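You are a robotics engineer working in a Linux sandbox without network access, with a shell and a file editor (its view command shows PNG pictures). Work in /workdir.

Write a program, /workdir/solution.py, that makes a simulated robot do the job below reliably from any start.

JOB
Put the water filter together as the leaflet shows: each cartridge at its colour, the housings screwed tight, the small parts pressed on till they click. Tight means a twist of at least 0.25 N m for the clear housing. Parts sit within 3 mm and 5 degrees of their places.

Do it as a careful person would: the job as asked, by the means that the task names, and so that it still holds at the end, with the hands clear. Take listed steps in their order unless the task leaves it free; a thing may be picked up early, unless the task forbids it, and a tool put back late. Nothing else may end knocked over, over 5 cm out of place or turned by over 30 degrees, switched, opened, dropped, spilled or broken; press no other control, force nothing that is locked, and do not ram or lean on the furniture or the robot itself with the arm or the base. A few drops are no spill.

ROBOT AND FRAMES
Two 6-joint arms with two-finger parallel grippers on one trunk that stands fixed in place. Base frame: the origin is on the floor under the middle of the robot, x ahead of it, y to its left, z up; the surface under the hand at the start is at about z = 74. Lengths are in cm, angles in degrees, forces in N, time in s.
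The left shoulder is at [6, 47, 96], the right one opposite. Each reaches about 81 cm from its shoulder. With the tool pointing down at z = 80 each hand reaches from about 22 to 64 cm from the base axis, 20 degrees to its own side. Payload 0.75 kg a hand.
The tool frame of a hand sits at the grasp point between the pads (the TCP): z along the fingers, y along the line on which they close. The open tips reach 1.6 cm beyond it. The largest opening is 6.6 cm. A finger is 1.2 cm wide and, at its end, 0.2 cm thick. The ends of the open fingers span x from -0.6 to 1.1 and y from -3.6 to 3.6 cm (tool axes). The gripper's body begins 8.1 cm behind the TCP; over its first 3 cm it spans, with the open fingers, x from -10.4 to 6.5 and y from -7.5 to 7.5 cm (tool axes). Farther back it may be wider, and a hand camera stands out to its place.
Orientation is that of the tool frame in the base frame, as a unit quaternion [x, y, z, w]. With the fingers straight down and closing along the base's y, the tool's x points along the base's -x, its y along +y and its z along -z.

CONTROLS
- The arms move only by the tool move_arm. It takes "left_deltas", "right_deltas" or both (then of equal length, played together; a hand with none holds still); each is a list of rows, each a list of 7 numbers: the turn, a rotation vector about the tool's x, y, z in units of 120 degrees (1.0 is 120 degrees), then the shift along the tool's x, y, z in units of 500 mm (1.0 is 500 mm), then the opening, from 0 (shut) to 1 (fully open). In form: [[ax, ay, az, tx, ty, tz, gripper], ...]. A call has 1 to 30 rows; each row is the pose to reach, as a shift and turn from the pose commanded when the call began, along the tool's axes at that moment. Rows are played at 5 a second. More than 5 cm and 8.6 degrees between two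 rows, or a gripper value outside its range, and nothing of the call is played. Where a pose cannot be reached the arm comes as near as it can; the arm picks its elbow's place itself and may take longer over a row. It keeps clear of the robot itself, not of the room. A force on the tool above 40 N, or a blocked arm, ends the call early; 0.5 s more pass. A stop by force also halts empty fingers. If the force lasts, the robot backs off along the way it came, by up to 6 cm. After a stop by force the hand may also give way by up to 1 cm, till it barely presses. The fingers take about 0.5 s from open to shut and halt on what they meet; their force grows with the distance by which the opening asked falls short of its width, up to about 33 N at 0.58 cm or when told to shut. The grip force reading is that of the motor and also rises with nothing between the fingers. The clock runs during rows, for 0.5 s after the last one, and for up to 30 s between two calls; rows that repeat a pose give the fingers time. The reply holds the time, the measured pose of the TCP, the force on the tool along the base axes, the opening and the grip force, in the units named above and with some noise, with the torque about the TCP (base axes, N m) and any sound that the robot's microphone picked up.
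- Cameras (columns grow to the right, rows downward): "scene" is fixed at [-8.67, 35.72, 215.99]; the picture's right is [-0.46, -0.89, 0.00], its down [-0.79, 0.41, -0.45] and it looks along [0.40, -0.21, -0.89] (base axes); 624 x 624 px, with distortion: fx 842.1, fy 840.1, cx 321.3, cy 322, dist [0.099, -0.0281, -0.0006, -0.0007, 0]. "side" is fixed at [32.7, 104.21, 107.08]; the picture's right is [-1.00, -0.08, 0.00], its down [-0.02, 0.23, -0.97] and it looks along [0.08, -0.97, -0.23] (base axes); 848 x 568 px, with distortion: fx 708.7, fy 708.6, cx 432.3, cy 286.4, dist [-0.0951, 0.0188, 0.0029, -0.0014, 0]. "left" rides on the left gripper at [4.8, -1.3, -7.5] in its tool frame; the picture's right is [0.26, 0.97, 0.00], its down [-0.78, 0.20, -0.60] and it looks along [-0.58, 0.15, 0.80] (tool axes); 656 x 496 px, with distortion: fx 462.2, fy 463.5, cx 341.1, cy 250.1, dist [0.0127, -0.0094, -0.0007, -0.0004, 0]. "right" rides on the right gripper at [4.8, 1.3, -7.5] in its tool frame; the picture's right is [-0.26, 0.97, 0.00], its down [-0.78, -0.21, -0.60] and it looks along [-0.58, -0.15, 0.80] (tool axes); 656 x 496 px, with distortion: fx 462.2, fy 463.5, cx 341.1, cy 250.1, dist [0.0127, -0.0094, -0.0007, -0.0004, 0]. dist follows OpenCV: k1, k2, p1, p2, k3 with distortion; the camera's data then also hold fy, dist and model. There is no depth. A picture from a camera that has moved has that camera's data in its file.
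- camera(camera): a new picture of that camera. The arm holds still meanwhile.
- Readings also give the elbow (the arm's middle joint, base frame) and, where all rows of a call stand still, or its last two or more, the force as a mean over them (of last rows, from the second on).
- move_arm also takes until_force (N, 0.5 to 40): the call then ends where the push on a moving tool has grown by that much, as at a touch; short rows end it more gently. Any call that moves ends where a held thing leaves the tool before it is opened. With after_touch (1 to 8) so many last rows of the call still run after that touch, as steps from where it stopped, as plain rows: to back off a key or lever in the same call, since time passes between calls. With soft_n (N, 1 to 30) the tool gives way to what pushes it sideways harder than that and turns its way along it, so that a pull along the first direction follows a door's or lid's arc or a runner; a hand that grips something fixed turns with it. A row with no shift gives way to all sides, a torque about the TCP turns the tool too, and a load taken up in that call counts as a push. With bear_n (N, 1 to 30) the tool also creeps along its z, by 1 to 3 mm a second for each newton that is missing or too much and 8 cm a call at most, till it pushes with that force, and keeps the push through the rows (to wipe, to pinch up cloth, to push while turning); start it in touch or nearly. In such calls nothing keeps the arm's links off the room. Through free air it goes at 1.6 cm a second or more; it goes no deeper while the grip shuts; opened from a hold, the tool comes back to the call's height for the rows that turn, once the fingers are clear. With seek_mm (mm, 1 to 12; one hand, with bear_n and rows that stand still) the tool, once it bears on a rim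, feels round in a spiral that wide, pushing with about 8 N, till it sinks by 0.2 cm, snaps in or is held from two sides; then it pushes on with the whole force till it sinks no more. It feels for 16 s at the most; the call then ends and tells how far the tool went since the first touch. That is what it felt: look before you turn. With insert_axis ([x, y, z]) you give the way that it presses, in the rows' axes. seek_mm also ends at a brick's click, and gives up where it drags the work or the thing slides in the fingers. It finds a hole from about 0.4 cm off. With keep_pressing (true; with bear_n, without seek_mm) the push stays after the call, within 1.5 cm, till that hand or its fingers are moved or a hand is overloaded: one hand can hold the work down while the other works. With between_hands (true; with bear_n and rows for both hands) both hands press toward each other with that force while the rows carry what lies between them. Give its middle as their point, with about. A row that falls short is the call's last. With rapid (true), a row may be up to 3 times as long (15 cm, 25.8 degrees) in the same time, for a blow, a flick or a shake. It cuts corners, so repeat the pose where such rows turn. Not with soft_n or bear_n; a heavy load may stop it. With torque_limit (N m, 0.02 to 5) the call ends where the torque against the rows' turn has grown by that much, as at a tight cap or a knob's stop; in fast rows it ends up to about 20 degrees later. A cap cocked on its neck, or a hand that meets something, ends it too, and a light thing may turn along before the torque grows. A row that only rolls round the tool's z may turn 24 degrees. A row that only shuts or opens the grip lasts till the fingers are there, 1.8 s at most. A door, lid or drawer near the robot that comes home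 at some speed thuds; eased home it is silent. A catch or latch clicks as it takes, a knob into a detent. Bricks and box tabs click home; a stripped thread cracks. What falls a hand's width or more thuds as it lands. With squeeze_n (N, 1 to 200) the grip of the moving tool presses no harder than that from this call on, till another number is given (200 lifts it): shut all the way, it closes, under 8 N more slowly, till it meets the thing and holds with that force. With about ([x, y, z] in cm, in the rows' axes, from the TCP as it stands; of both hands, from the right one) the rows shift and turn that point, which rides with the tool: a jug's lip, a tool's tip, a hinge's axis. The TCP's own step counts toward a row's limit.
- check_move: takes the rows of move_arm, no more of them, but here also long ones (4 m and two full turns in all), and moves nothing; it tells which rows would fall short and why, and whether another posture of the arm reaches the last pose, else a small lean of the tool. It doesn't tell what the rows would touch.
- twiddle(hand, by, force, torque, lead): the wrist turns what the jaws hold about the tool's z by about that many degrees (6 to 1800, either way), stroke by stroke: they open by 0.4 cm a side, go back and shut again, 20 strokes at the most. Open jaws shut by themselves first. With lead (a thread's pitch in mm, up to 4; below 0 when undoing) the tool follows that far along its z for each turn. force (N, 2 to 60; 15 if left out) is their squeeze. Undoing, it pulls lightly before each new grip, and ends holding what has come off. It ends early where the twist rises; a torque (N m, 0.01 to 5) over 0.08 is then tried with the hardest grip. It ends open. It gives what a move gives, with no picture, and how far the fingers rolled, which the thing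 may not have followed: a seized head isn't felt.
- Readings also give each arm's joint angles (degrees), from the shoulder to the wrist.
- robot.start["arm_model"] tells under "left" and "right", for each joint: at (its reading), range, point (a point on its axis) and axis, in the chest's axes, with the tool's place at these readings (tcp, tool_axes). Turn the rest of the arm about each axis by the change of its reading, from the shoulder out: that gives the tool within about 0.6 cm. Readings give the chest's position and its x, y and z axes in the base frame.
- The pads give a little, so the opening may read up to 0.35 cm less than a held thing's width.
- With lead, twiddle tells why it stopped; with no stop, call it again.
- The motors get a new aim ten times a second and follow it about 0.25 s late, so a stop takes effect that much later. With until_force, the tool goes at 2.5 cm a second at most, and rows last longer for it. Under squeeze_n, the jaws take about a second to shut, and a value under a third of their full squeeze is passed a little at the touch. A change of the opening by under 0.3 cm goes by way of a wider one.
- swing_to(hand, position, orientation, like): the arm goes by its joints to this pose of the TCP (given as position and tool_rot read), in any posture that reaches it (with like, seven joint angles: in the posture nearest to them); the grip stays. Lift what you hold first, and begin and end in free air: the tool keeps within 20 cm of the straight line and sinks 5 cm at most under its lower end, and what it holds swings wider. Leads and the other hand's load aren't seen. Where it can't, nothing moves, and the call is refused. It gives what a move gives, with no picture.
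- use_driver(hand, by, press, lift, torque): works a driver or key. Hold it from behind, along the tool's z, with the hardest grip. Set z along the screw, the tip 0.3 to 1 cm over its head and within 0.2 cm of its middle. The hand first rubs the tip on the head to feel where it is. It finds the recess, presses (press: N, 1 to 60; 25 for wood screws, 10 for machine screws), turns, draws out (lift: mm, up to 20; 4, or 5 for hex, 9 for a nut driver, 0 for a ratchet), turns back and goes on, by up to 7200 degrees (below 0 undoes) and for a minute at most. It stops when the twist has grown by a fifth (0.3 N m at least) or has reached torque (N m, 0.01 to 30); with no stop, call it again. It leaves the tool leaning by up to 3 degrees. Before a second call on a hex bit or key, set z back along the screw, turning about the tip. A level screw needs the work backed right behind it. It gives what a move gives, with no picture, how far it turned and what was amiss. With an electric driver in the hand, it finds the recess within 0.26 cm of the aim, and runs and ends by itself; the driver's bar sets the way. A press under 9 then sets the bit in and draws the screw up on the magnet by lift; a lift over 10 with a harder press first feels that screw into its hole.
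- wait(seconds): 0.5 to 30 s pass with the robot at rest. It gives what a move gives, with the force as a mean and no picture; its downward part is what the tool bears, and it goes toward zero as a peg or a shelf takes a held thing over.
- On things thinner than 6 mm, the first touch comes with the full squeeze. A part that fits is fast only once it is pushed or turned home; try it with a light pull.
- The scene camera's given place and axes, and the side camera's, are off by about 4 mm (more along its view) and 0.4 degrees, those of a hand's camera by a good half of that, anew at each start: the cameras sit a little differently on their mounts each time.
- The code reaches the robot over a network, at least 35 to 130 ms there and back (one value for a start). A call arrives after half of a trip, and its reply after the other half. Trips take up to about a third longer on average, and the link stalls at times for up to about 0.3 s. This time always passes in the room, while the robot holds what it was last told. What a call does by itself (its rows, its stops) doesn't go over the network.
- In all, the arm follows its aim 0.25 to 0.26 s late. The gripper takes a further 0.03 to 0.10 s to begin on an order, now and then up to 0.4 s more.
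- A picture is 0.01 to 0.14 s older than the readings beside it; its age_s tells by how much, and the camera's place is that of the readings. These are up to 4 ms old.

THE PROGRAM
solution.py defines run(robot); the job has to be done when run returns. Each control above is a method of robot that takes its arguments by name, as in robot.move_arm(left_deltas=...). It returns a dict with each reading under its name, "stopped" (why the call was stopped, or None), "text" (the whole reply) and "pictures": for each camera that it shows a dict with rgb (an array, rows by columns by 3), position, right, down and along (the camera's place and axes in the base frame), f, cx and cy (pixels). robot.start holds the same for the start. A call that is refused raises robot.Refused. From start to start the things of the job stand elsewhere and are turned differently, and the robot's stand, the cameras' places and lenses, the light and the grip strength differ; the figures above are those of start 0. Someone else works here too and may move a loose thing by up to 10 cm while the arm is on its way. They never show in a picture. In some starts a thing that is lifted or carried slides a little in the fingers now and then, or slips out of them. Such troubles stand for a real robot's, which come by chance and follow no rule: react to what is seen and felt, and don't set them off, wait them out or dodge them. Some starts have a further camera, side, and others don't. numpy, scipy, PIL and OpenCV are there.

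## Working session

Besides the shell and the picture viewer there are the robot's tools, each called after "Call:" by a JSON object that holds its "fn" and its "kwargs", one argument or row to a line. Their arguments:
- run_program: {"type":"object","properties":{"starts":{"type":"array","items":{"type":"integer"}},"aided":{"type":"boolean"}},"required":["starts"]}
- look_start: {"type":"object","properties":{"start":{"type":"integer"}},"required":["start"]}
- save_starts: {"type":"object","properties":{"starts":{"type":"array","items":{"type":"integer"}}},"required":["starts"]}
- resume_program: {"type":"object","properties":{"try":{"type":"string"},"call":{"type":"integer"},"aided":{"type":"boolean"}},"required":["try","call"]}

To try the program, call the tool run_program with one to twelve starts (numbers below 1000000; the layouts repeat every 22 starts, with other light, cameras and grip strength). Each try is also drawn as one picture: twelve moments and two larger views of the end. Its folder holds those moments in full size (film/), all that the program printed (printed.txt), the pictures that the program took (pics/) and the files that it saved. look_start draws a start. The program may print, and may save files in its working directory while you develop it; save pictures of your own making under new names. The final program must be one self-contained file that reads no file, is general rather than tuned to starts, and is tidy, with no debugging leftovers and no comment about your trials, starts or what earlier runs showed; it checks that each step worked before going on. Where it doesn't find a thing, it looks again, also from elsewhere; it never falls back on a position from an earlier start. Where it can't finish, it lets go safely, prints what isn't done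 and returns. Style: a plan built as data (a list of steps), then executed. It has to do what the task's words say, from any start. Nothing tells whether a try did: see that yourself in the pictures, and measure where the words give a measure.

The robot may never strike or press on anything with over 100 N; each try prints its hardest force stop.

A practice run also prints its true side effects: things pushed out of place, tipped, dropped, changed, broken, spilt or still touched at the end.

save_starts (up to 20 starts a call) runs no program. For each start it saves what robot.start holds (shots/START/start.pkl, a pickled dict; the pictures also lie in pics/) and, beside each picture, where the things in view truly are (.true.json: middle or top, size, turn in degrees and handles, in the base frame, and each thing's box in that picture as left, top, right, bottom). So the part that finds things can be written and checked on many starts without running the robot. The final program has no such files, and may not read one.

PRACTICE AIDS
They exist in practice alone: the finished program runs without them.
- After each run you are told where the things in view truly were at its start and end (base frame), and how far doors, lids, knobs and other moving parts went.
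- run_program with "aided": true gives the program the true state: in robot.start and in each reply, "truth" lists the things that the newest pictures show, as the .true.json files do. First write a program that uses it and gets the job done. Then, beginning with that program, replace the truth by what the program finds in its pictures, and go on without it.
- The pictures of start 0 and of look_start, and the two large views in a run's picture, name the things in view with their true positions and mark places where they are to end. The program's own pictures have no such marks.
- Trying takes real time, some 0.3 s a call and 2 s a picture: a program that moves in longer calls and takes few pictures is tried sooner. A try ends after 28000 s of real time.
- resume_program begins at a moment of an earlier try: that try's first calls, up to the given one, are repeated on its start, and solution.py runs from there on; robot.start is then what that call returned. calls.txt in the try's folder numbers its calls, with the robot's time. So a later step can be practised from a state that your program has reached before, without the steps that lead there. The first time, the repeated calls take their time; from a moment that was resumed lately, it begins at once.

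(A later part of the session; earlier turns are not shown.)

```bash
cd /workdir && cat src/l_fit.py
```

```text
# ---------------------------------------------------------------- handling parts

# The offsets at which a part is offered to its seat, one after the other.
PECKS = [np.zeros(3)] + [radius * heading(137.5 * k) for k, radius in enumerate(np.linspace(0.08, 0.3, 13))]
# A seal goes over its socket far side first: how far ahead, how high and how much it leans.
SEAL_PATH = ((0.3, 2.2, 7), (0.3, 1.5, 7), (0.1, 1.25, 7), (-0.08, 1.0, 7), (0, 0.6, 4), (0, 0.15, 0))
TIGHT = 0.33  # N m


class Fitter(Lookout):
    """Takes parts, carries them and fits them."""

    def __init__(self, robot):
        super().__init__(robot)
        self.journey = None

    def look_in_hand(self, clear=True):
        """Measures how the part lies in the fingers and tells if it has slid.
        In clear air a doubtful picture is backed by one from higher up."""
        views, part, before, hold = [self.look()], self.part, self.held, self.journey.hold
        if self.arm.opening < hold.width - 0.7:
            raise Trouble(f"the {part.name} has left the hand")
        self.held, share = held_pose(part, before, hold.pad, views)
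        if clear and (share < 0.35 or differ(before, self.held, 0.6, 9)):
            self.follow(self.arm.arc(self.arm.q, raised(self.arm, self.arm.q, self.arm.pose[0][2] + 2)))
            views.append(self.look())
            self.held, share = held_pose(part, before, hold.pad, views)
        note('in hand', self.held[0] - before[0], turn_of(self.held[1] @ before[1].T), share, len(views))
        shot(views[-1], [placed(placed(part.shape, self.held), views[-1].tool)], 'held')
        return differ(before, self.held, 0.5, 4)

    def pick(self, journey):
        """Looks at the part and takes it, unless it lies otherwise than the journey supposed."""
        part, hold, arm, before = journey.part, journey.hold, journey.arm, journey.part.pose
        note('pick', part.name, part.pose[0], arm.hand, hold.height, hold.tilt, SPINS[journey.spin], journey.cost, journey.straight)
        self.journey = journey
        if journey.cost == np.inf:
            self.use(min(self.arms, key=lambda near: norm(shoulder(near.hand) - part.pose[0])))
            self.examine(part)
            raise Trouble(f"no hand can bring the {part.name} there")
        self.use(arm)
        if journey.straight and self.measured_by is not arm:
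            self.inspect(part.kind, self.room.seat(journey.step))
        views = self.examine(part)
        self.watch()
        if differ(part.pose, before, 1.2, 9):
            return
        self.close_on(journey, views)
        seat = journey.step and within(self.room.base, self.room.seat(journey.step))
        if seat and part.kind in POSTS and not differ(within(arm.pose, self.held), seat, 0.35, 4):
            if self.press_home(seat, 0.0):
                return self.leave_seated(journey.step)
        if beyond_base(self.room.base, before[0]) < 0:
            self.measured_by = None
        self.glide((arm.pose[0] + journey.rise * UP, arm.pose[1]), 1.0)
        self.look_in_hand()

    def close_on(self, journey, views):
        """Brings the fingers round the part, which the views show, and closes them."""
        part, hold, arm = journey.part, journey.hold, journey.arm
        arm.set_grip(hold.opening(TO_PICK))
        self.travel(self.reach(journey.grasp(4)))
        if not self.locate(part, views + [self.look()], 0.5):
            raise part.lose()
        self.glide(journey.grasp(3))
        self.glide(journey.grasp(), 0.7)
        arm.settle(*journey.grasp(), 0.15, 0.12, 2)
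        if heights(*journey.grasp(), FULL_OPENING)[0] < self.room.floor + 0.05:
            arm.press(self.reach(journey.grasp()), 1.5)
        presence = self.room.presence(part, self.look(), NOTHING, 0.15)
        note('at grasp', *arm.error(*journey.grasp()), arm.force, presence)
        if presence < 0.12:
            raise part.lose()
        arm.heard = ""
        arm.set_grip(0, squeeze_n=200)
        note('closed', arm.opening, hold.width, *arm.error(*journey.grasp()))
        if not -0.55 < arm.opening - hold.width < 0.3:
            raise Trouble(f"the fingers did not close well on the {part.name}")
        p, R = relative(arm.pose, part.pose)
        self.part, part.pose, part.missed_at = part, None, []
        self.held = p - [0, (p + hold.height * R[:, 2])[1], 0], R

    def over(self, pose, height, offset=0.0):
        """The tool's pose that holds the part this far above a pose."""
        return self.journey.hold.letting_go(tool_for((pose[0] + height * UP + offset, pose[1]), self.held), pose)

    def height_over(self, pose):
        return within(self.arm.pose, self.held)[0][2] - pose[0][2]

    def back_off(self, opening, force=0.0):
        """Opens the fingers, still pressing down with this force, and draws them back."""
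        self.arm.relax(force)
        self.arm.set_grip(opening)
        self.part, (p, R) = None, self.arm.pose
        self.glide((p - 4 * R[:, 2], R), 1.0)

    def leave_seated(self, step):
        self.part.step, self.part.seat = step, self.room.seat(step)
        self.back_off(self.journey.hold.opening(TO_LEAVE), 2.5 * (step.kind in POSTS))

    def set_down(self, pose):
        self.glide(self.over(pose, 0.7), 1.0)
        self.arm.settle(*self.over(pose, 0.7), 0.3, 0.2, 2)
        self.glide(self.over(pose, 0), 0.25)
        self.arm.press(self.reach(self.over(pose, 0)), 1.5)
        note('set down', within(self.arm.pose, self.held)[0] - pose[0], self.arm.force)
        self.room.put(self.part, (np.r_[within(self.arm.pose, self.held)[0][:2], pose[0][2]], pose[1]))
        self.back_off(self.journey.hold.opening(TO_LEAVE))

    def offer_seal(self, pose, offset):
        """Hooks the seal over its socket with the far side first, or with another side if that strains the arm."""
        def hooking(side):
            R = self.over(pose, 0)[1]
            ahead = rot_z(side) @ unit((R[:, 2] - R[:, 0]) * [1, 1, 0])
            path = [self.over((pose[0] + forth * ahead, rot_vec(lean * np.cross(UP, ahead)) @ pose[1]), height, offset)
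                    for forth, height, lean in SEAL_PATH]
            q = np.array([inverse(self.arm.hand, *tool) for tool in path]) - self.arm.offset
            return strain(q).max() + 4 * (side != 0) + 2 * abs(np.sin(np.radians(side))), side, path

        _, side, path = min(map(hooking, range(0, 360, 30)))
        self.glide(path[0], 0.5)
        self.arm.settle(*path[0], 0.05, 0.15)
        for tool in path[1:]:
            self.glide(tool, 0.2)
        self.look_in_hand(clear=False)
        p, R = within(self.arm.pose, self.held)
        note('seal at', p - pose[0], R[:, 2], self.arm.force, side)
        return p[2] - pose[0][2] + SHAPES["seal"][0, 7] * norm(R[:2, 2]) < 1.25

    def offer(self, pose, offset):
        """Lowers the part on to its seat, this far off its middle; tells if it went home."""
        kind, arm = self.part.kind, self.arm
        lip, arm.heard = SEATS[kind].lip - SEATS[kind].leave, ""
        self.glide(self.over(pose, lip + 0.6, offset), 0.5)
        arm.settle(*self.over(pose, lip + 0.6, offset), 0.05, 0.15)
        self.glide(self.over(pose, lip - 0.75, offset), 0.25)
        note('offer', offset, within(arm.pose, self.held)[0] - pose[0], lip, arm.force)
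        if self.height_over(pose) > lip - 0.3:
            return False
        if lip > 2:
            self.glide(self.over(pose, 0.8, offset), 0.8)
            arm.settle(*self.over(pose, 0.8, offset), 0.07, 0.2, 2)
        self.glide(self.over(pose, 0, offset), 0.25)
        return self.press_home(pose, offset)

    def press_home(self, pose, offset):
        """Presses the part down on its seat, a small part till it clicks; tells if it is home."""
        kind, arm = self.part.kind, self.arm
        for force in (4, 8, 12, 16) if kind in POSTS else (2,) if kind == "housing" else (6,):
            arm.press(self.reach(self.over(pose, 0, offset)), force)
            note('press', force, within(arm.pose, self.held)[0] - pose[0], arm.force, arm.heard)
            if arm.clicked():
                return True
        self.look_in_hand(clear=False)
        note('home?', within(arm.pose, self.held)[0] - pose[0], within(arm.pose, self.held)[1][:, 2])
        return kind not in POSTS and not differ(within(arm.pose, self.held), pose, 0.45, 8)

    def insert(self, step, pose):
        """Offers the part to its seat till it goes home or slides in the fingers."""
        part, seal = self.part, step.kind == "seal"
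        for offset in PECKS[:4] if seal else PECKS:
            if (self.offer_seal if seal else self.offer)(pose, offset):
                return self.leave_seated(step)
            self.arm.relax()
            self.glide(self.over(pose, rise_from(step.kind)), 0.7)
            if self.look_in_hand():
                return
        self.measured_by = None
        raise Trouble(f"the {part.name} does not go on")

    def measure_seated(self, part):
        """The pose on the base in which the hand's camera shows a part that has been put on its seat."""
        room, (p, R), seat = self.room, part.seat, SEATS[part.kind]
        views = self.inspect(part.kind, part.seat, part)
        others = room.tubes([part])
        heights_ = np.arange(seat.end, min(seat.lip, seat.leave + 1.5) + 0.2, 0.3)
        guesses = [(np.r_[p[:2], z], R) for z in (heights_[:1] if part.kind in POSTS else heights_)]
        if part.kind == "seal":
            guesses += [(np.r_[p[:2], 0.7], rot_vec(14 * heading(way))) for way in range(0, 360, 45)]
        spread = [0.15, 0.15, 0.2, *[3 if part.kind == "seal" else 0.01 if part.kind in POSTS else 0.6] * 2,
                  5 if part.kind in POINTED else 0.01]
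        fits = [fit_shape(part.shape, within(room.base, guess), views, others, spread, (7, 4, 3, 2))
                for guess in guesses]
        pose, share = max(fits, key=lambda fit: fit[1])
        if share < 0.4:
            pose, share = max((pose, share), any_slant(part, middle(part.shape, pose), views, others),
                              key=lambda fit: fit[1])
            note('any slant', share)
        score = best_near(part, [pose], views, others, 0.15)[0]
        note('seated', part.name, relative(room.base, pose)[0] - [*part.step.at, seat.end], turn_of(relative(room.base, pose)[1] @ R.T), share, score)
        [shot(view, [placed(part.shape, pose)], 'seated') for view in views]
        if share < 0.3 or score < 0.15:
            part.seat = None
            raise Trouble(f"the {part.name} is not on its seat")
        return relative(room.base, pose)

    def check(self, part):
        """Makes sure that the part is where it is to end; if not, it counts as loose again."""
        p, R = self.room.seat(part.step)
        aim = p + (SEATS[part.kind].end - SEATS[part.kind].leave) * UP, R
        found = self.measure_seated(part)
        if differ(found, aim, 0.28, 4.0) or part.kind in POSTS and not self.journey.arm.clicked():
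            part.seat, part.pose = None, within(self.room.base, found)
            raise Trouble(f"the {part.name} sits amiss")
        part.seat = found if part.kind == "cartridge" else aim

    def turn(self, part, force):
        """Turns a housing by strokes, for about a turn; tells if it came tight."""
        centre = within(self.room.base, part.seat)[0]
        arm, hold, first, last = turning_range(self.arms, self.room, (centre, np.eye(3)), self.room.points())
        self.use(arm)
        if self.measured_by is not arm:
            self.inspect(part.kind, part.seat, part)
        centre = within(self.room.base, (np.r_[part.step.at, part.seat[0][2]], np.eye(3)))[0] + hold.height * UP

        def tool(azimuth, back=0.0):
            R = tool_rot(azimuth, hold.tilt)
            return centre - R @ (hold.pad + [0, 0, back]), R

        def azimuth():
            return first + wrap(bearing(arm.pose[1][:, 1]) - 90 - first)

        def sweep(end, push=0, **options):
            marks = np.linspace(azimuth(), end, 2 + int(abs(end - azimuth()) / 6))[1:]
            return arm.follow([self.reach(tool(mark)) for mark in marks], 1, -push * UP, **options)

        def centred():
            p, R = arm.pose
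            return centre + 0.6 * R[:, 1] * [1, 1, 0] * (R[:, 1] @ (p + R @ hold.pad - centre))

        self.travel(self.reach(tool(first, 4)))
        self.glide(tool(first), 0.7)
        turned = stops = 0
        while True:
            arm.set_grip(0, squeeze_n=200)
            if abs(arm.opening - hold.width) > 0.55:
                raise Trouble("the fingers did not close well on the housing")
            centre = centred()
            free = sweep(last, force, torque_limit=TIGHT)
            stroke = first - azimuth()
            note('stroke', free, round(stroke), arm.pose[0] + arm.pose[1] @ hold.pad - centre, centre, arm.force, arm.torque, arm.opening)
            stops = 0 if free else stops + 1 if stroke < 18 else 1
            turned += max(stroke, 15)
            centre = centred() - THREAD_PITCH * stroke / 360 * UP
            if stops == 2 or turned > 380 and not stops:
                break
            arm.relax()
            arm.set_grip(FULL_OPENING)
            sweep(first)
        self.back_off(FULL_OPENING)
        return stops == 2

    def tighten(self, part):
        """Screws a housing down till the twist stops the wrist, or till the fingers slip on it."""
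        seat, tight, before = SEATS[part.kind], False, np.inf
        for _ in range(8):
            found = self.measure_seated(part)
            height = found[0][2]
            askew = norm(found[0][:2] - part.step.at) > 0.5 or found[1][2, 2] < 0.995
            if askew or height > max(seat.leave, before) - 0.12:
                part.seat, part.pose = None, within(self.room.base, found)
                raise Trouble("the housing has not caught its thread")
            part.seat = np.r_[part.step.at, height], np.eye(3)
            if height < seat.end + 0.15 and (tight or before < seat.end + 0.15):
                return
            tight, before = self.turn(part, 5 if height > seat.leave - 0.15 else 2), height
        raise Trouble("the housing does not come tight")

    def carry(self, step=None):
        """Takes the held part to its next stop and leaves it there, unless it slides on the way."""
        pose, final = self.journey.next_stop(self.held, step is not None and self.measured_by is self.arm)
        rise = rise_from(self.part.kind) if final else LIFT
        higher = self.over(pose, rise + 1)
        self.travel(self.reach(higher if self.arm.solve(*higher) is not None else self.over(pose, rise)))
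        self.watch()
        if self.look_in_hand():
            return
        if final:
            self.insert(step, pose)
        else:
            self.set_down(pose)

    def fit(self, step):
        """Carries out a step of the plan, from wherever it has got to."""
        for _ in range(16):
            fitted = [part for part in self.room.parts if part.seat and part.step == step]
            if fitted:
                return (self.tighten if step.kind == "housing" else self.check)(fitted[0])
            if self.part:
                self.carry(step)
                continue
            parts = [part for part in self.room.loose() if (part.kind, part.colour) == (step.kind, step.colour)]
            if not parts:
                self.look_round(next(part for part in self.missing() if (part.kind, part.colour) == step[:2]))
                continue
            amiss = [part for part in parts if beyond_base(self.room.base, part.pose[0]) < 0]
            self.pick(choose_journey(self.arms, self.room, amiss or parts, step))
        raise Trouble("the part does not get to its seat")

    def draw_base_near(self, step):
        """Slides the base over the table if the first step finds a seat out of easy reach, or a later one its post."""
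        room = self.room
        bare = not any(part.seat for part in room.parts)
        for pulls in range(20):
            if self.part:
                self.carry()
                continue
            if bare:
                needs = ALL_SEATS
                if too_far(needs, flat(room.base[0]), flat(room.base[1][:, 0])) < (0.8 if pulls else 1.8):
                    return
            elif step.kind not in POSTS or seat_cost(self.arms, room, step) < 10:
                return
            else:
                needs = [wrist_need(self.arms, room, step)]
            pull = Pull(self.arms, room, needs)
            note('too far', too_far(needs, flat(room.base[0]), flat(room.base[1][:, 0])), pull.missed, pull.arm.hand, pull.post, pull.hold.tilt, pull.length * pull.way)
            if not pull.length:
                return
            blocking = [part for part in room.loose() if self.blocks(part, pull)]
            if blocking:
                self.pick(Journey(self.arms, room, blocking[0]))
            else:
                self.draw_base(pull)

    def draw_base(self, pull):
        arm, room, post = pull.arm, self.room, (np.r_[pull.post, 0], np.eye(3))
        self.use(arm)
        if self.measured_by is not arm:
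            self.inspect("post", post)
        arm.set_grip(pull.hold.opening(TO_PICK))
        self.travel(self.reach(pull.tool(room.base, 4)))
        self.watch()
        p, R = pull.tool(room.base)
        self.glide((p + 0.4 * UP, R), 0.7)
        arm.settle(p + 0.4 * UP, R, 0.1, 0.2, 2)
        arm.press(self.reach((p, R)), 2)
        arm.set_grip(0, squeeze_n=200)
        done = 0
        for lead in np.arange(0.3, pull.length + 4, 0.6):
            if arm.opening < 0.4 or done > pull.length - 0.3:
                break
            arm.follow([self.reach((p + lead * pull.way, R))], 1, min(5 + 5 * lead, 12) * pull.way - 3 * UP)
            done = (arm.pose[0] - p) @ pull.way
            note('pull', lead, *arm.error(p + done * pull.way, R), done, arm.force, arm.opening)
        room.base, self.measured_by = pull.bases[int(np.clip(round(done), 0, pull.length))], None
        self.back_off(pull.hold.opening(TO_PICK))
        self.inspect("post", post)

    def blocks(self, part, pull):
        """Whether a loose part is in the way of a pull on the base."""
        points = shell(placed(part.shape, part.pose))
        gaps = [beyond_base(base, points).min() for base in pull.bases]
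        postures = [pull.arm.solve(*pull.tool(base, back)) for base in pull.bases for back in (0, 4)]
        return min(gaps[1:]) < min(1.5, gaps[0]) or any(
            clearance(pull.arm, q, points, 0, 3.5, NOTHING) < 1 for q in postures if q is not None)

    def get_clear(self):
        """Draws the hand back from what it touches."""
        arm, (p, R) = self.arm, self.arm.pose
        if self.part and arm.opening < self.journey.hold.width - 0.7:
            step = self.journey.step
            if step and not differ(within(arm.pose, self.held), within(self.room.base, self.room.seat(step)), 7, 180):
                self.part.step, self.part.seat = step, self.room.seat(step)
            self.part = None
        arm.relax()
        if not self.part:
            arm.set_grip(max(arm.grip * FULL_OPENING, arm.opening + TO_LEAVE))
        away = rise_from(self.part.kind) * UP if self.part else -4 * R[:, 2]
        arm.follow(arm.line((p, R), (p + away, R), 1.0) or [arm.q])

    def recover(self):
        if self.journey:
            self.journey.part.snags = self.journey.part.snags + self.journey.snag
        self.get_clear()
        self.look_again()

    def leave_off(self):
        """Puts down what the hand holds and parks."""
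        self.get_clear()
        for _ in range(4):
            if not self.part:
                return self.park()
            self.carry()
        raise Trouble("the part does not get to the table")
```

```bash
cd /workdir && cat src/g_find.py src/h_room.py
```

```text
# ---------------------------------------------------------------- finding things

WORK_AREA = np.array([[20.0, -82.0], [86.0, 66.0]])


def table_spots(step, area=WORK_AREA, z=TABLE):
    half = (area[1] - area[0]) / 2
    return np.r_[area.mean(0), z] + grid((half[0], step), (half[1], step), (0, 1))


def beyond_base(base, points):
    """How far outside the base's outline the points lie."""
    return (np.abs((points - base[0]) @ base[1])[..., :2] - BASE_SIZE[:2] / 2).max(-1)


def white_of(views):
    """The colour in which these views show white, going by the table's wood."""
    spots, colours = table_spots(1.0, np.array([[24.0, -35.0], [55.0, 45.0]])), []
    for view in views:
        colours.append(view.sample(view.rgb, view.project(spots[visible(view, spots, NOTHING)])))
    colours = np.vstack(colours).astype(float) + 1
    warmth = np.log(colours[:, 0] / colours[:, 2])
    warm = colours[warmth > np.percentile(warmth, 35)]
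    return np.median(warm[warm[:, 0] > 0.75 * np.percentile(warm[:, 0], 70)], 0) / WOOD


def find_base(view):
    """The rough pose of the white base in a view from above, for either way round."""
    step, best = 0.5, (-np.inf,)
    spots = table_spots(step, np.array([[25.0, -50.0], [95.0, 50.0]]), TABLE + BASE_SIZE[2])
    white = view.likeness(COLOURS["white"], view.project(spots)).reshape(-1, int(100 / step) + 1)
    offsets = grid((22, step), (22, step))
    for yaw in range(0, 180, 3):
        beyond = (np.abs(offsets @ rot_z(yaw)[:2, :2]) - BASE_SIZE[:2] / 2).max(1)
        inside, round_ = beyond < 0, (beyond > 1.2) & (beyond < 3.5)
        kernel = (inside / inside.sum() - round_ / round_.sum()).reshape(int(44 / step) + 1, -1)
        score = cv2.filter2D(white, -1, kernel.astype(np.float32), borderType=cv2.BORDER_CONSTANT)
        best = max(best, (score.max(), yaw, score.argmax()))
    return [(spots[best[2]], rot_z(best[1] + turn)) for turn in (0, 180)]


def fit_base(shape, guesses, views, others, wide, rise=0.3):
    """The base's pose near one of the guesses that suits the views best, and how well it does."""
    found = []
    for (p, R), turn in itertools.product(guesses, np.arange(-2, 3) * wide):
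        pose, shifts = (p, rot_z(turn) @ R), grid((wide, wide / 7), (wide, wide / 7), (0, 1))
        scores = sum(edge_scores(view, placed(shape, pose), others, shifts,
                                 max(0.8, wide / 7 * view.focal[0] / norm(view.p - p) / 2)) for view in views)
        found.append((scores.max(), p + shifts[scores.argmax()], pose[1]))
    found.sort(key=lambda item: -item[0])
    return max((fit_shape(shape, item[1:], views, others, [0.3, 0.3, rise, 0.002, 0.002, 1.0], (8, 5, 3, 2))
                for item in found[:2]), key=lambda fit: fit[1])


def read_patches(base, views):
    """The cartridges' colours in the order of the sockets, from the patches printed beside them."""
    def match(colour, socket):
        spot = base[0] + base[1] @ [*np.add(socket, PATCH), 0]
        return sum(view.likeness(COLOURS[colour], view.project(spot + grid((0.3, 0.3), (0.3, 0.3), (0, 1)))).mean()
                   for view in views)

    colours = [colour for kind, colour in PARTS if kind == "cartridge"]
    return max(itertools.permutations(colours), key=lambda order: sum(map(match, order, SOCKETS)))


def find_leaflet(points, base):
    """The plane that holds most of the spots seen behind the base: its foot, its axes and its size."""
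    points = points[(points[:, 2] > base[0][2] + 1.5) & (norm(points - base[0]) < 50)]
    trios = points[np.random.default_rng(0).integers(len(points), size=(300, 3))]
    normals = unit(np.cross(trios[:, 1] - trios[:, 0], trios[:, 2] - trios[:, 0]))
    on = np.abs(np.einsum("tnk,tk->tn", points - trios[:, :1], normals)) < 0.3 * norm(normals)[:, None]
    points = points[on[on.sum(1).argmax()]]
    normal = np.linalg.svd(points - points.mean(0), full_matrices=False)[2][2]
    along = unit(np.cross(UP, normal * np.sign(normal[2])))
    R = np.c_[along, np.cross(normal * np.sign(normal[2]), along), normal * np.sign(normal[2])]
    low, high = np.percentile((points - points.mean(0)) @ R, [1, 99], axis=0)
    down = (points.mean(0)[2] - base[0][2] + BASE_SIZE[2]) / R[2, 1]
    foot = points.mean(0) + R @ [(low[0] + high[0]) / 2, -down, 0]
    return foot, R, (high[0] - low[0] + 7, high[1] + down + 3)


def lying(kind):
    """The turns in which a part can lie on its side, but for its direction."""
    pitches = {"seal": (), "end cap": (34, 126), "spout": (94,)}.get(kind, (90,))
    rolls = {"elbow": (-100, 180, 100), "spout": (-90, 90)}.get(kind, (0,))
    return [rot_y(pitch) @ rot_z(roll) for pitch in pitches for roll in rolls]


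def stances(kind, toppled):
    """The turns in which a part can rest on the table: standing, and if need be also toppled."""
    standing = [rot_z(yaw) for yaw in (range(0, 360, 15) if kind in POINTED else [0])]
    sideways = [rot_z(yaw) @ R for R in lying(kind) for yaw in range(0, 360, 10 if kind == "spout" else 15)]
    return standing + (sideways + [R @ rot_y(180) for R in standing if kind in FLAT_TOPPED]) * toppled


def part_scores(part, pose, views, others, shifts, step):
    """How well the part explains the views for each of many shifts that lie `step` apart."""
    tubes, total = placed(part.shape, pose), 0
    for view in views:
        blur = np.clip(0.45 * step * view.focal[0] / norm(view.p - pose[0]), 0.8, 6)
        edges = edge_scores(view, tubes, others, shifts, blur) * max(1, blur / 2) ** 0.7
        total += (np.maximum(edges, 0) + 0.1) * colour_scores(view, tubes, others, shifts, COLOURS[part.colour])
    return total / len(views)


def best_near(part, guesses, views, others, wide, rise=0.0):
    """The best score of the part within `wide` of one of the guesses, and its pose there."""
    step = max(wide / 6, 0.12)
    shifts, found = grid((wide, step), (wide, step), (rise, step)), []
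    for p, R in guesses:
        scores = part_scores(part, (p, R), views, others, shifts, step)
        found.append((scores.max(), (p + shifts[scores.argmax()], R)))
    return max(found, key=lambda item: item[0])


def any_slant(part, centre, views, others):
    """The pose of any slant, with the part's middle near a spot, that suits the views best; and how well it does."""
    both_ends = part.kind in ("seal", "cartridge")
    turns = [rot_z(yaw) @ rot_y(pitch) for pitch in range(0, 91 if both_ends else 181, 18)
             for yaw in np.arange(0, 360, 18 / max(np.sin(np.radians(pitch)), 0.05))]
    if part.kind == "spout":
        turns = [R @ rot_z(roll) for R in turns[::2] for roll in range(0, 360, 45)]

    def best(poses, wide, count):
        found = sorted((best_near(part, [pose], views, others, wide, wide) for pose in poses), key=lambda f: -f[0])
        return [pose for _, pose in found[:count]]

    poses = best([(centre - middle(part.shape, (np.zeros(3), R)), R) for R in turns], 3.0, 10)
    if part.kind == "elbow":
        poses = [(p, R @ rot_z(roll)) for p, R in poses[:4] for roll in range(0, 360, 20)]
    fits = [fit_shape(part.shape, pose, views, others, [0.4] * 3 + [8] * 3, (14, 10, 6, 4, 3, 2))
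            for pose in best(poses, 0.9, 8)]
    (p, R), share = max(fits, key=lambda fit: fit[1] * best_near(part, [fit[0]], views, others, 0.15)[0])
    if both_ends and R[2, 2] < 0:
        p, R = upside_down(part.shape, (p, R))
    return (p, R), share


def held_pose(part, held, pad, views):
    """How a part lies in the fingers, and how well that suits the views. It may have slid from where it was,
    most likely downward, and turned about the pad."""
    (p, R), seal = held, part.kind == "seal"
    down = unit(-views[0].tool[1][2] * [1, 0, 1])
    slides = grid((0.9, 0.18), (2.2, 0.18)) + [0, 1.3]
    shifts = slides @ [np.cross([0, 1, 0], down), down]

    def likely(across, sunk, pitch):
        return 1 / (1 + (across / 2.5) ** 2 + (np.minimum(sunk, 0) / 1.8) ** 2 + (pitch / 35) ** 2)

    def fit(pose, tilt):
        spread = [0.15, 0.15, 0.15, tilt, tilt, 3 if part.kind in POINTED else 0.01]
        change, share = fit_shape(part.shape, ORIGIN, views, NOTHING, spread, (10, 6, 4, 3, 2),
                                  [within(view.tool, pose) for view in views])
        return within(pose, change), share

    found = []
    for roll, pitch in itertools.product((-5, 0, 5) if seal else (0,), range(-45, 46, 3)):
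        turn = rot_vec([roll, pitch, 0])
        pose = pad + turn @ (p - pad), turn @ R
        scores = likely(*slides.T, pitch) * sum(
            part_scores(part, within(view.tool, pose), [view], NOTHING, shifts @ view.tool[1].T, 0.2) for view in views)
        k = scores.argmax()
        found.append((scores[k], likely(*slides[k], pitch), (pose[0] + shifts[k], pose[1])))
    found.sort(key=lambda item: -item[0])
    chance, slid = max(((chance, fit(pose, 3)) for _, chance, pose in found[:6]), key=lambda f: f[0] * f[1][1])
    steady = fit(held, 0.01)
    return slid if chance * slid[1] > 1.12 * steady[1] + 0.02 else steady


def shown(part, pose, view, others):
    """The share of the part that this view would show."""
    return visible(view, skin(placed(part.shape, pose)), others).mean()


def without_known(view, known):
    """The view with these points, and all large things, painted over as bare table."""
    size = int(9 * view.focal[0] / (view.p[2] - TABLE + 10))
    mask = cv2.morphologyEx((view.likeness(COLOURS["wood"]) < 0.4).astype(np.uint8), cv2.MORPH_OPEN,
                            cv2.getStructuringElement(cv2.MORPH_ELLIPSE, (size, size)))
    for pixel in view.project(known).round().astype(int):
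        cv2.circle(mask, pixel.tolist(), size // 20, 1, -1)
    mask, view = cv2.dilate(mask, np.ones((3, 3)))[..., None] > 0, copy.copy(view)
    view.hues, view.grain = np.where(mask, COLOURS["wood"].mean(0), view.hues).astype(np.float32), view.grain * ~mask
    return view


def sightings(part, view, spots, turns):
    """Poses over the spots, which lie level, in which the part may rest, going by one view; with their scores."""
    mark = resting(part.shape, turns[0], (0, 0), 0)
    mark = mark[0] + mark[1] @ [part.shape[0, 7] + 0.25, 0, part.shape[0, 5] * 0.9]
    like = view.likeness(COLOURS[part.colour]) * view.clear
    spots = spots[view.sample(cv2.dilate(like, np.ones((5, 5))), view.project(spots + mark)) > 0.5]
    tiles, found = np.unique(spots[:, :2] // 14, axis=0, return_inverse=True)[1], []
    for tile in np.unique(tiles):
        here = spots[tiles == tile]
        centre = here.mean(0)
        poses = [resting(part.shape, R, centre, centre[2]) for R in turns]
        scores = np.array([part_scores(part, pose, [view], NOTHING, here - centre, 0.35)
                           * (0.94 + 0.06 * pose[1][2, 2]) for pose in poses])
        best, turn = scores.max(0), scores.argmax(0)
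        while best.max() > 0.15:
            k = best.argmax()
            found.append((best[k], (poses[turn[k]][0] + here[k] - centre, turns[turn[k]])))
            best[norm(here - here[k]) < 3] = 0
    return found


# ---------------------------------------------------------------- the room

PLATFORM = [9, 0, 83] + grid((8, 2), (58, 2), (0, 1))  # the top of what the arms stand on


def shell(tubes, step=0.8):
    """Points all over the outside of tubes."""
    points = [np.zeros((0, 3))]
    for tube in tubes:
        a, b, outer = tube[:3], tube[3:6], tube[6]
        ring = outer * circle(unit(b - a), int(4 + 6.3 * outer / step))
        points += [centre + ring for centre in np.linspace(a, b, 2 + int(norm(b - a) / step))]
        points += [end + ring[::2] / 2 for end in (a, b) if not tube[7]]
    return np.vstack(points)


def patches(spots, least):
    """Those of the spots that lie together with at least so many others."""
    tree = cKDTree(spots)
    patch = connected_components(tree.sparse_distance_matrix(tree, 0.7, output_type="coo_matrix"))[1]
    return spots[np.bincount(patch)[patch] >= least]


def arm_tubes(arm):
    """Tubes that cover an arm in a picture."""
    p, R, points, _ = chain(arm.hand, arm.q + arm.offset)
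    gripper = [((0, 0, -23), (0, 0, 0), 4), ((0, -8, -9.5), (0, 8, -9.5), 3.5), ((7, 0, -10), (-12, 0, -12), 3)]
    links = [(points[0] - 20 * UP, points[0], 8), (points[0], points[2], 5), (points[2], points[3], 5)]
    links += [(p + R @ a, p + R @ b, radius) for a, b, radius in gripper]
    return np.array([[*a, *b, radius, 0, 0, 1] for a, b, radius in links])


class Room:
    """What is known of the table: the base, the parts on and round it, and the things that must stay put."""

    def __init__(self, base, leaflet):
        self.base, self.leaflet, self.floor = base, leaflet, base[0][2] - BASE_SIZE[2]
        self.parts = [Part(*kind) for kind in PARTS]
        foot, R, (width, length) = leaflet
        sheet = foot + (grid((width / 2, 1.2), (length / 2, 1.2), (0, 1)) + [0, length / 2, 0]) @ R.T
        self.fixed = np.vstack([sheet, PLATFORM])

    def loose(self):
        return [part for part in self.parts if part.pose is not None]

    def put(self, part, pose, strayed=False):
        """Notes where a loose part is; what was taken for something tall at that spot was the part itself."""
        part.pose, part.strayed = pose, strayed
        self.fixed = self.fixed[cKDTree(shell(placed(part.shape, pose))[:, :2]).query(self.fixed[:, :2])[0] > 0.7]

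    def astray(self, part):
        """Whether a loose part is toppled, or on or against the base."""
        return bool(part.pose[1][2, 2] < 0.999 or beyond_base(self.base, part.pose[0]) < part.shape[:, 6].max())

    def filter_shape(self, without=()):
        """The base with the parts fitted so far, in its own frame."""
        return np.vstack([BASE_SHAPE] + [placed(part.shape, part.seat)
                                         for part in self.parts if part.seat and part not in without])

    def loose_tubes(self, without=()):
        return np.vstack([NOTHING] + [placed(part.shape, part.pose) for part in self.loose() if part not in without])

    def tubes(self, without=()):
        return np.vstack([placed(self.filter_shape(without), self.base), self.loose_tubes(without)])

    def points(self, without=()):
        """Points on everything that stands on the table."""
        box = grid(*[(half, half / round(half / 0.9)) for half in BASE_SIZE / 2])
        box = box[(np.abs(box[:, :2]) > BASE_SIZE[:2] / 2 - 0.1).any(1) | (box[:, 2] > BASE_SIZE[2] / 2 - 0.1)]
        return np.vstack([self.fixed, self.base[0] + (box - UP * BASE_SIZE[2] / 2) @ self.base[1].T,
                          shell(self.tubes(without))])

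    def seat(self, step):
        """The pose on the base in which the part of a step is let go; an end cap goes by its cartridge."""
        under = [part.seat for part in self.parts
                 if step.kind == "end cap" and part.kind == "cartridge" and part.seat and part.step.at == step.at]
        foot = under[0] if under else (np.r_[step.at, 0], np.eye(3))
        return foot[0] + SEATS[step.kind].leave * foot[1][:, 2], rot_z(step.yaw)

    def open_table(self, step, margin):
        """Spots of the table, less those under the base or the leaflet or within `margin` of them."""
        spots, (foot, R, (width, _)) = table_spots(step, z=self.floor), self.leaflet
        local = (spots - foot) @ R
        covered = (np.abs(local[:, 0]) < width / 2 + margin) & (local[:, 2] < margin)
        return spots[~covered & (beyond_base(self.base, spots) > margin)]

    def search(self, part, view, witnesses, others, toppled=False):
        """The most likely resting pose of a part and its score: sought in one view, judged also by the others."""
        table = self.open_table(0.35, 0.5)
        floors = [table + UP * RACK_HEIGHT * (part.kind == "seal" and not toppled)]
        if toppled:
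            floors.append(self.base[0] + grid(*[(half, 0.35) for half in BASE_SIZE[:2] / 2], (0, 1)) @ self.base[1].T)
        taken = cKDTree(shell(self.tubes([part]))[:, :2])
        clutter = cKDTree(self.fixed[self.fixed[:, 2] > self.floor + 3, :2])
        others, found = np.vstack([others, self.tubes([part])]), []
        if part.colour == "chrome":
            view = without_known(view, shell(others))
        for spots in floors:
            spots = spots[(reach_to(spots) < 81) & (toppled | (spots[:, 0] > 23) & (np.abs(spots[:, 1]) < 58))]
            for spot in part.missed_at:
                spots = spots[norm((spots - spot)[:, :2]) > 2.7]
            found += sightings(part, view, spots[taken.query(spots[:, :2])[0] > 0.7], stances(part.kind, toppled))
        judged = [(0.0, None)]
        for score, pose in sorted(found, key=lambda item: -item[0])[:8]:
            share = shown(part, pose, view, others)
            if score < 0.6 * judged[0][0] or self.overlaps(part, pose) or share < 0.2:
                continue
            score *= share ** (2 if part.colour == "chrome" else 0.5)
            seen = [v for v in witnesses if shown(part, pose, v, others) > 0.45]
            if len(seen) > 1:
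                seen = sorted(seen, key=lambda v: norm(v.p - pose[0]))[:5]
                yaws = {"elbow": range(0, 360, 20), "spout": (-15, 0, 15)}.get(part.kind, [0])
                second, better = best_near(part, [(pose[0], rot_z(yaw) @ pose[1]) for yaw in yaws], seen, others, 1.0)
                score, pose = (score + second) / 2, better if second > 0.2 else pose
            elif witnesses:
                score *= 0.65
            judged.append((score * (0.5 if clutter.query(middle(part.shape, pose)[:2])[0] < 0.7 else 1), pose))
            judged.sort(key=lambda item: -item[0])
        return judged[0]

    def presence(self, part, view, covers, least):
        """How much of a loose part's colour a view shows at its place; 1 if less than this share is in sight."""
        others, shifts = np.vstack([covers, self.tubes([part])]), grid((0.6, 0.3), (0.6, 0.3), (0, 1))
        if shown(part, part.pose, view, others) < least:
            return 1.0
        return colour_scores(view, placed(part.shape, part.pose), others, shifts, COLOURS[part.colour]).max()

    def gone(self, view, covers):
        return [part for part in self.loose() if self.presence(part, view, covers, 0.6) < 0.3]

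    def base_has_moved(self, view, covers):
        """Whether the view shows the table where the rim of the base should be."""
        rim = grid((16.5, 0.75), (6, 0.75), (0, 1))
        rim = self.base[0] + rim[(np.abs(rim[:, :2]) > [16.4, 5.9]).any(1)] @ self.base[1].T
        rim = rim[visible(view, rim, np.vstack([covers, self.tubes()]))]
        return int((view.likeness(COLOURS["wood"], view.project(rim)) > 0.5).sum()) > 8 if len(rim) else False

    def overlaps(self, part, pose):
        """Whether the part would share its place with another one."""
        own = placed(part.shape, pose)
        return any(norm((middle(part.shape, pose) - middle(other.shape, other.pose))[:2])
                   < 0.8 * (own[:, 6].max() + other.shape[:, 6].max()) for other in self.loose() if other is not part)

    def map_clutter(self, view, arms, witnesses):
        """Marks what else stands on the table, from a view from above in which tubes cover the arms:
        brown things are low, and other spots where no view shows wood are taken to be tall."""
        spots, solid = self.open_table(0.6, 1.0), self.tubes()
        solid[:, 6:] = solid[:, 6:] * [1, 0, 0, 0] + [0.6, 0, 0, 1]
        solid[:, 2] -= 0.5
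        spots = spots[visible(view, spots, np.vstack([solid, arms]))]
        pixels = view.project(spots + 0.7 * UP)
        wood = sum(v.sample(cv2.erode(v.likeness(COLOURS["wood"]) * v.clear, np.ones((3, 3))), v.project(spots)) > 0.5
                   for v in witnesses)
        low = spots[view.likeness(COLOURS["brown"], pixels) > 0.5]
        tall = spots[(view.sample(view.hues, pixels)[:, 0] < 0.07) & (wood < 2)]
        low, tall = patches(low, 40), patches(tall, 4)
        columns = np.unique(tall[:, :2].round(), axis=0) @ np.eye(2, 3) + UP * self.floor
        ribs = shell(self.rack_ribs())
        low[:, 2] += np.where(cKDTree(np.vstack([ribs, PLATFORM])).query(low)[0] < 4, 0.5, 0.95)
        self.fixed = np.vstack([self.fixed, ribs, low]
                               + [columns + UP * z for z in np.linspace(0.5, CLUTTER_HEIGHT, 8)])

    def rack_ribs(self):
        """The ribs on which the seals lie; they run across the row of seals."""
        seals = np.array([part.pose[0] for part in self.loose() if part.kind == "seal"])
        if len(seals) < 2:
            return NOTHING
        along = np.linalg.svd((seals - seals.mean(0)) * [1, 1, 0])[2][0]
        return np.array([[*middle_ - 3.8 * np.cross(UP, along), *middle_ + 3.8 * np.cross(UP, along), 0.25, 0, 0, 1]
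                         for seal in seals for middle_ in seal - 0.25 * UP + np.outer([-1.5, 1.5], along)])
```

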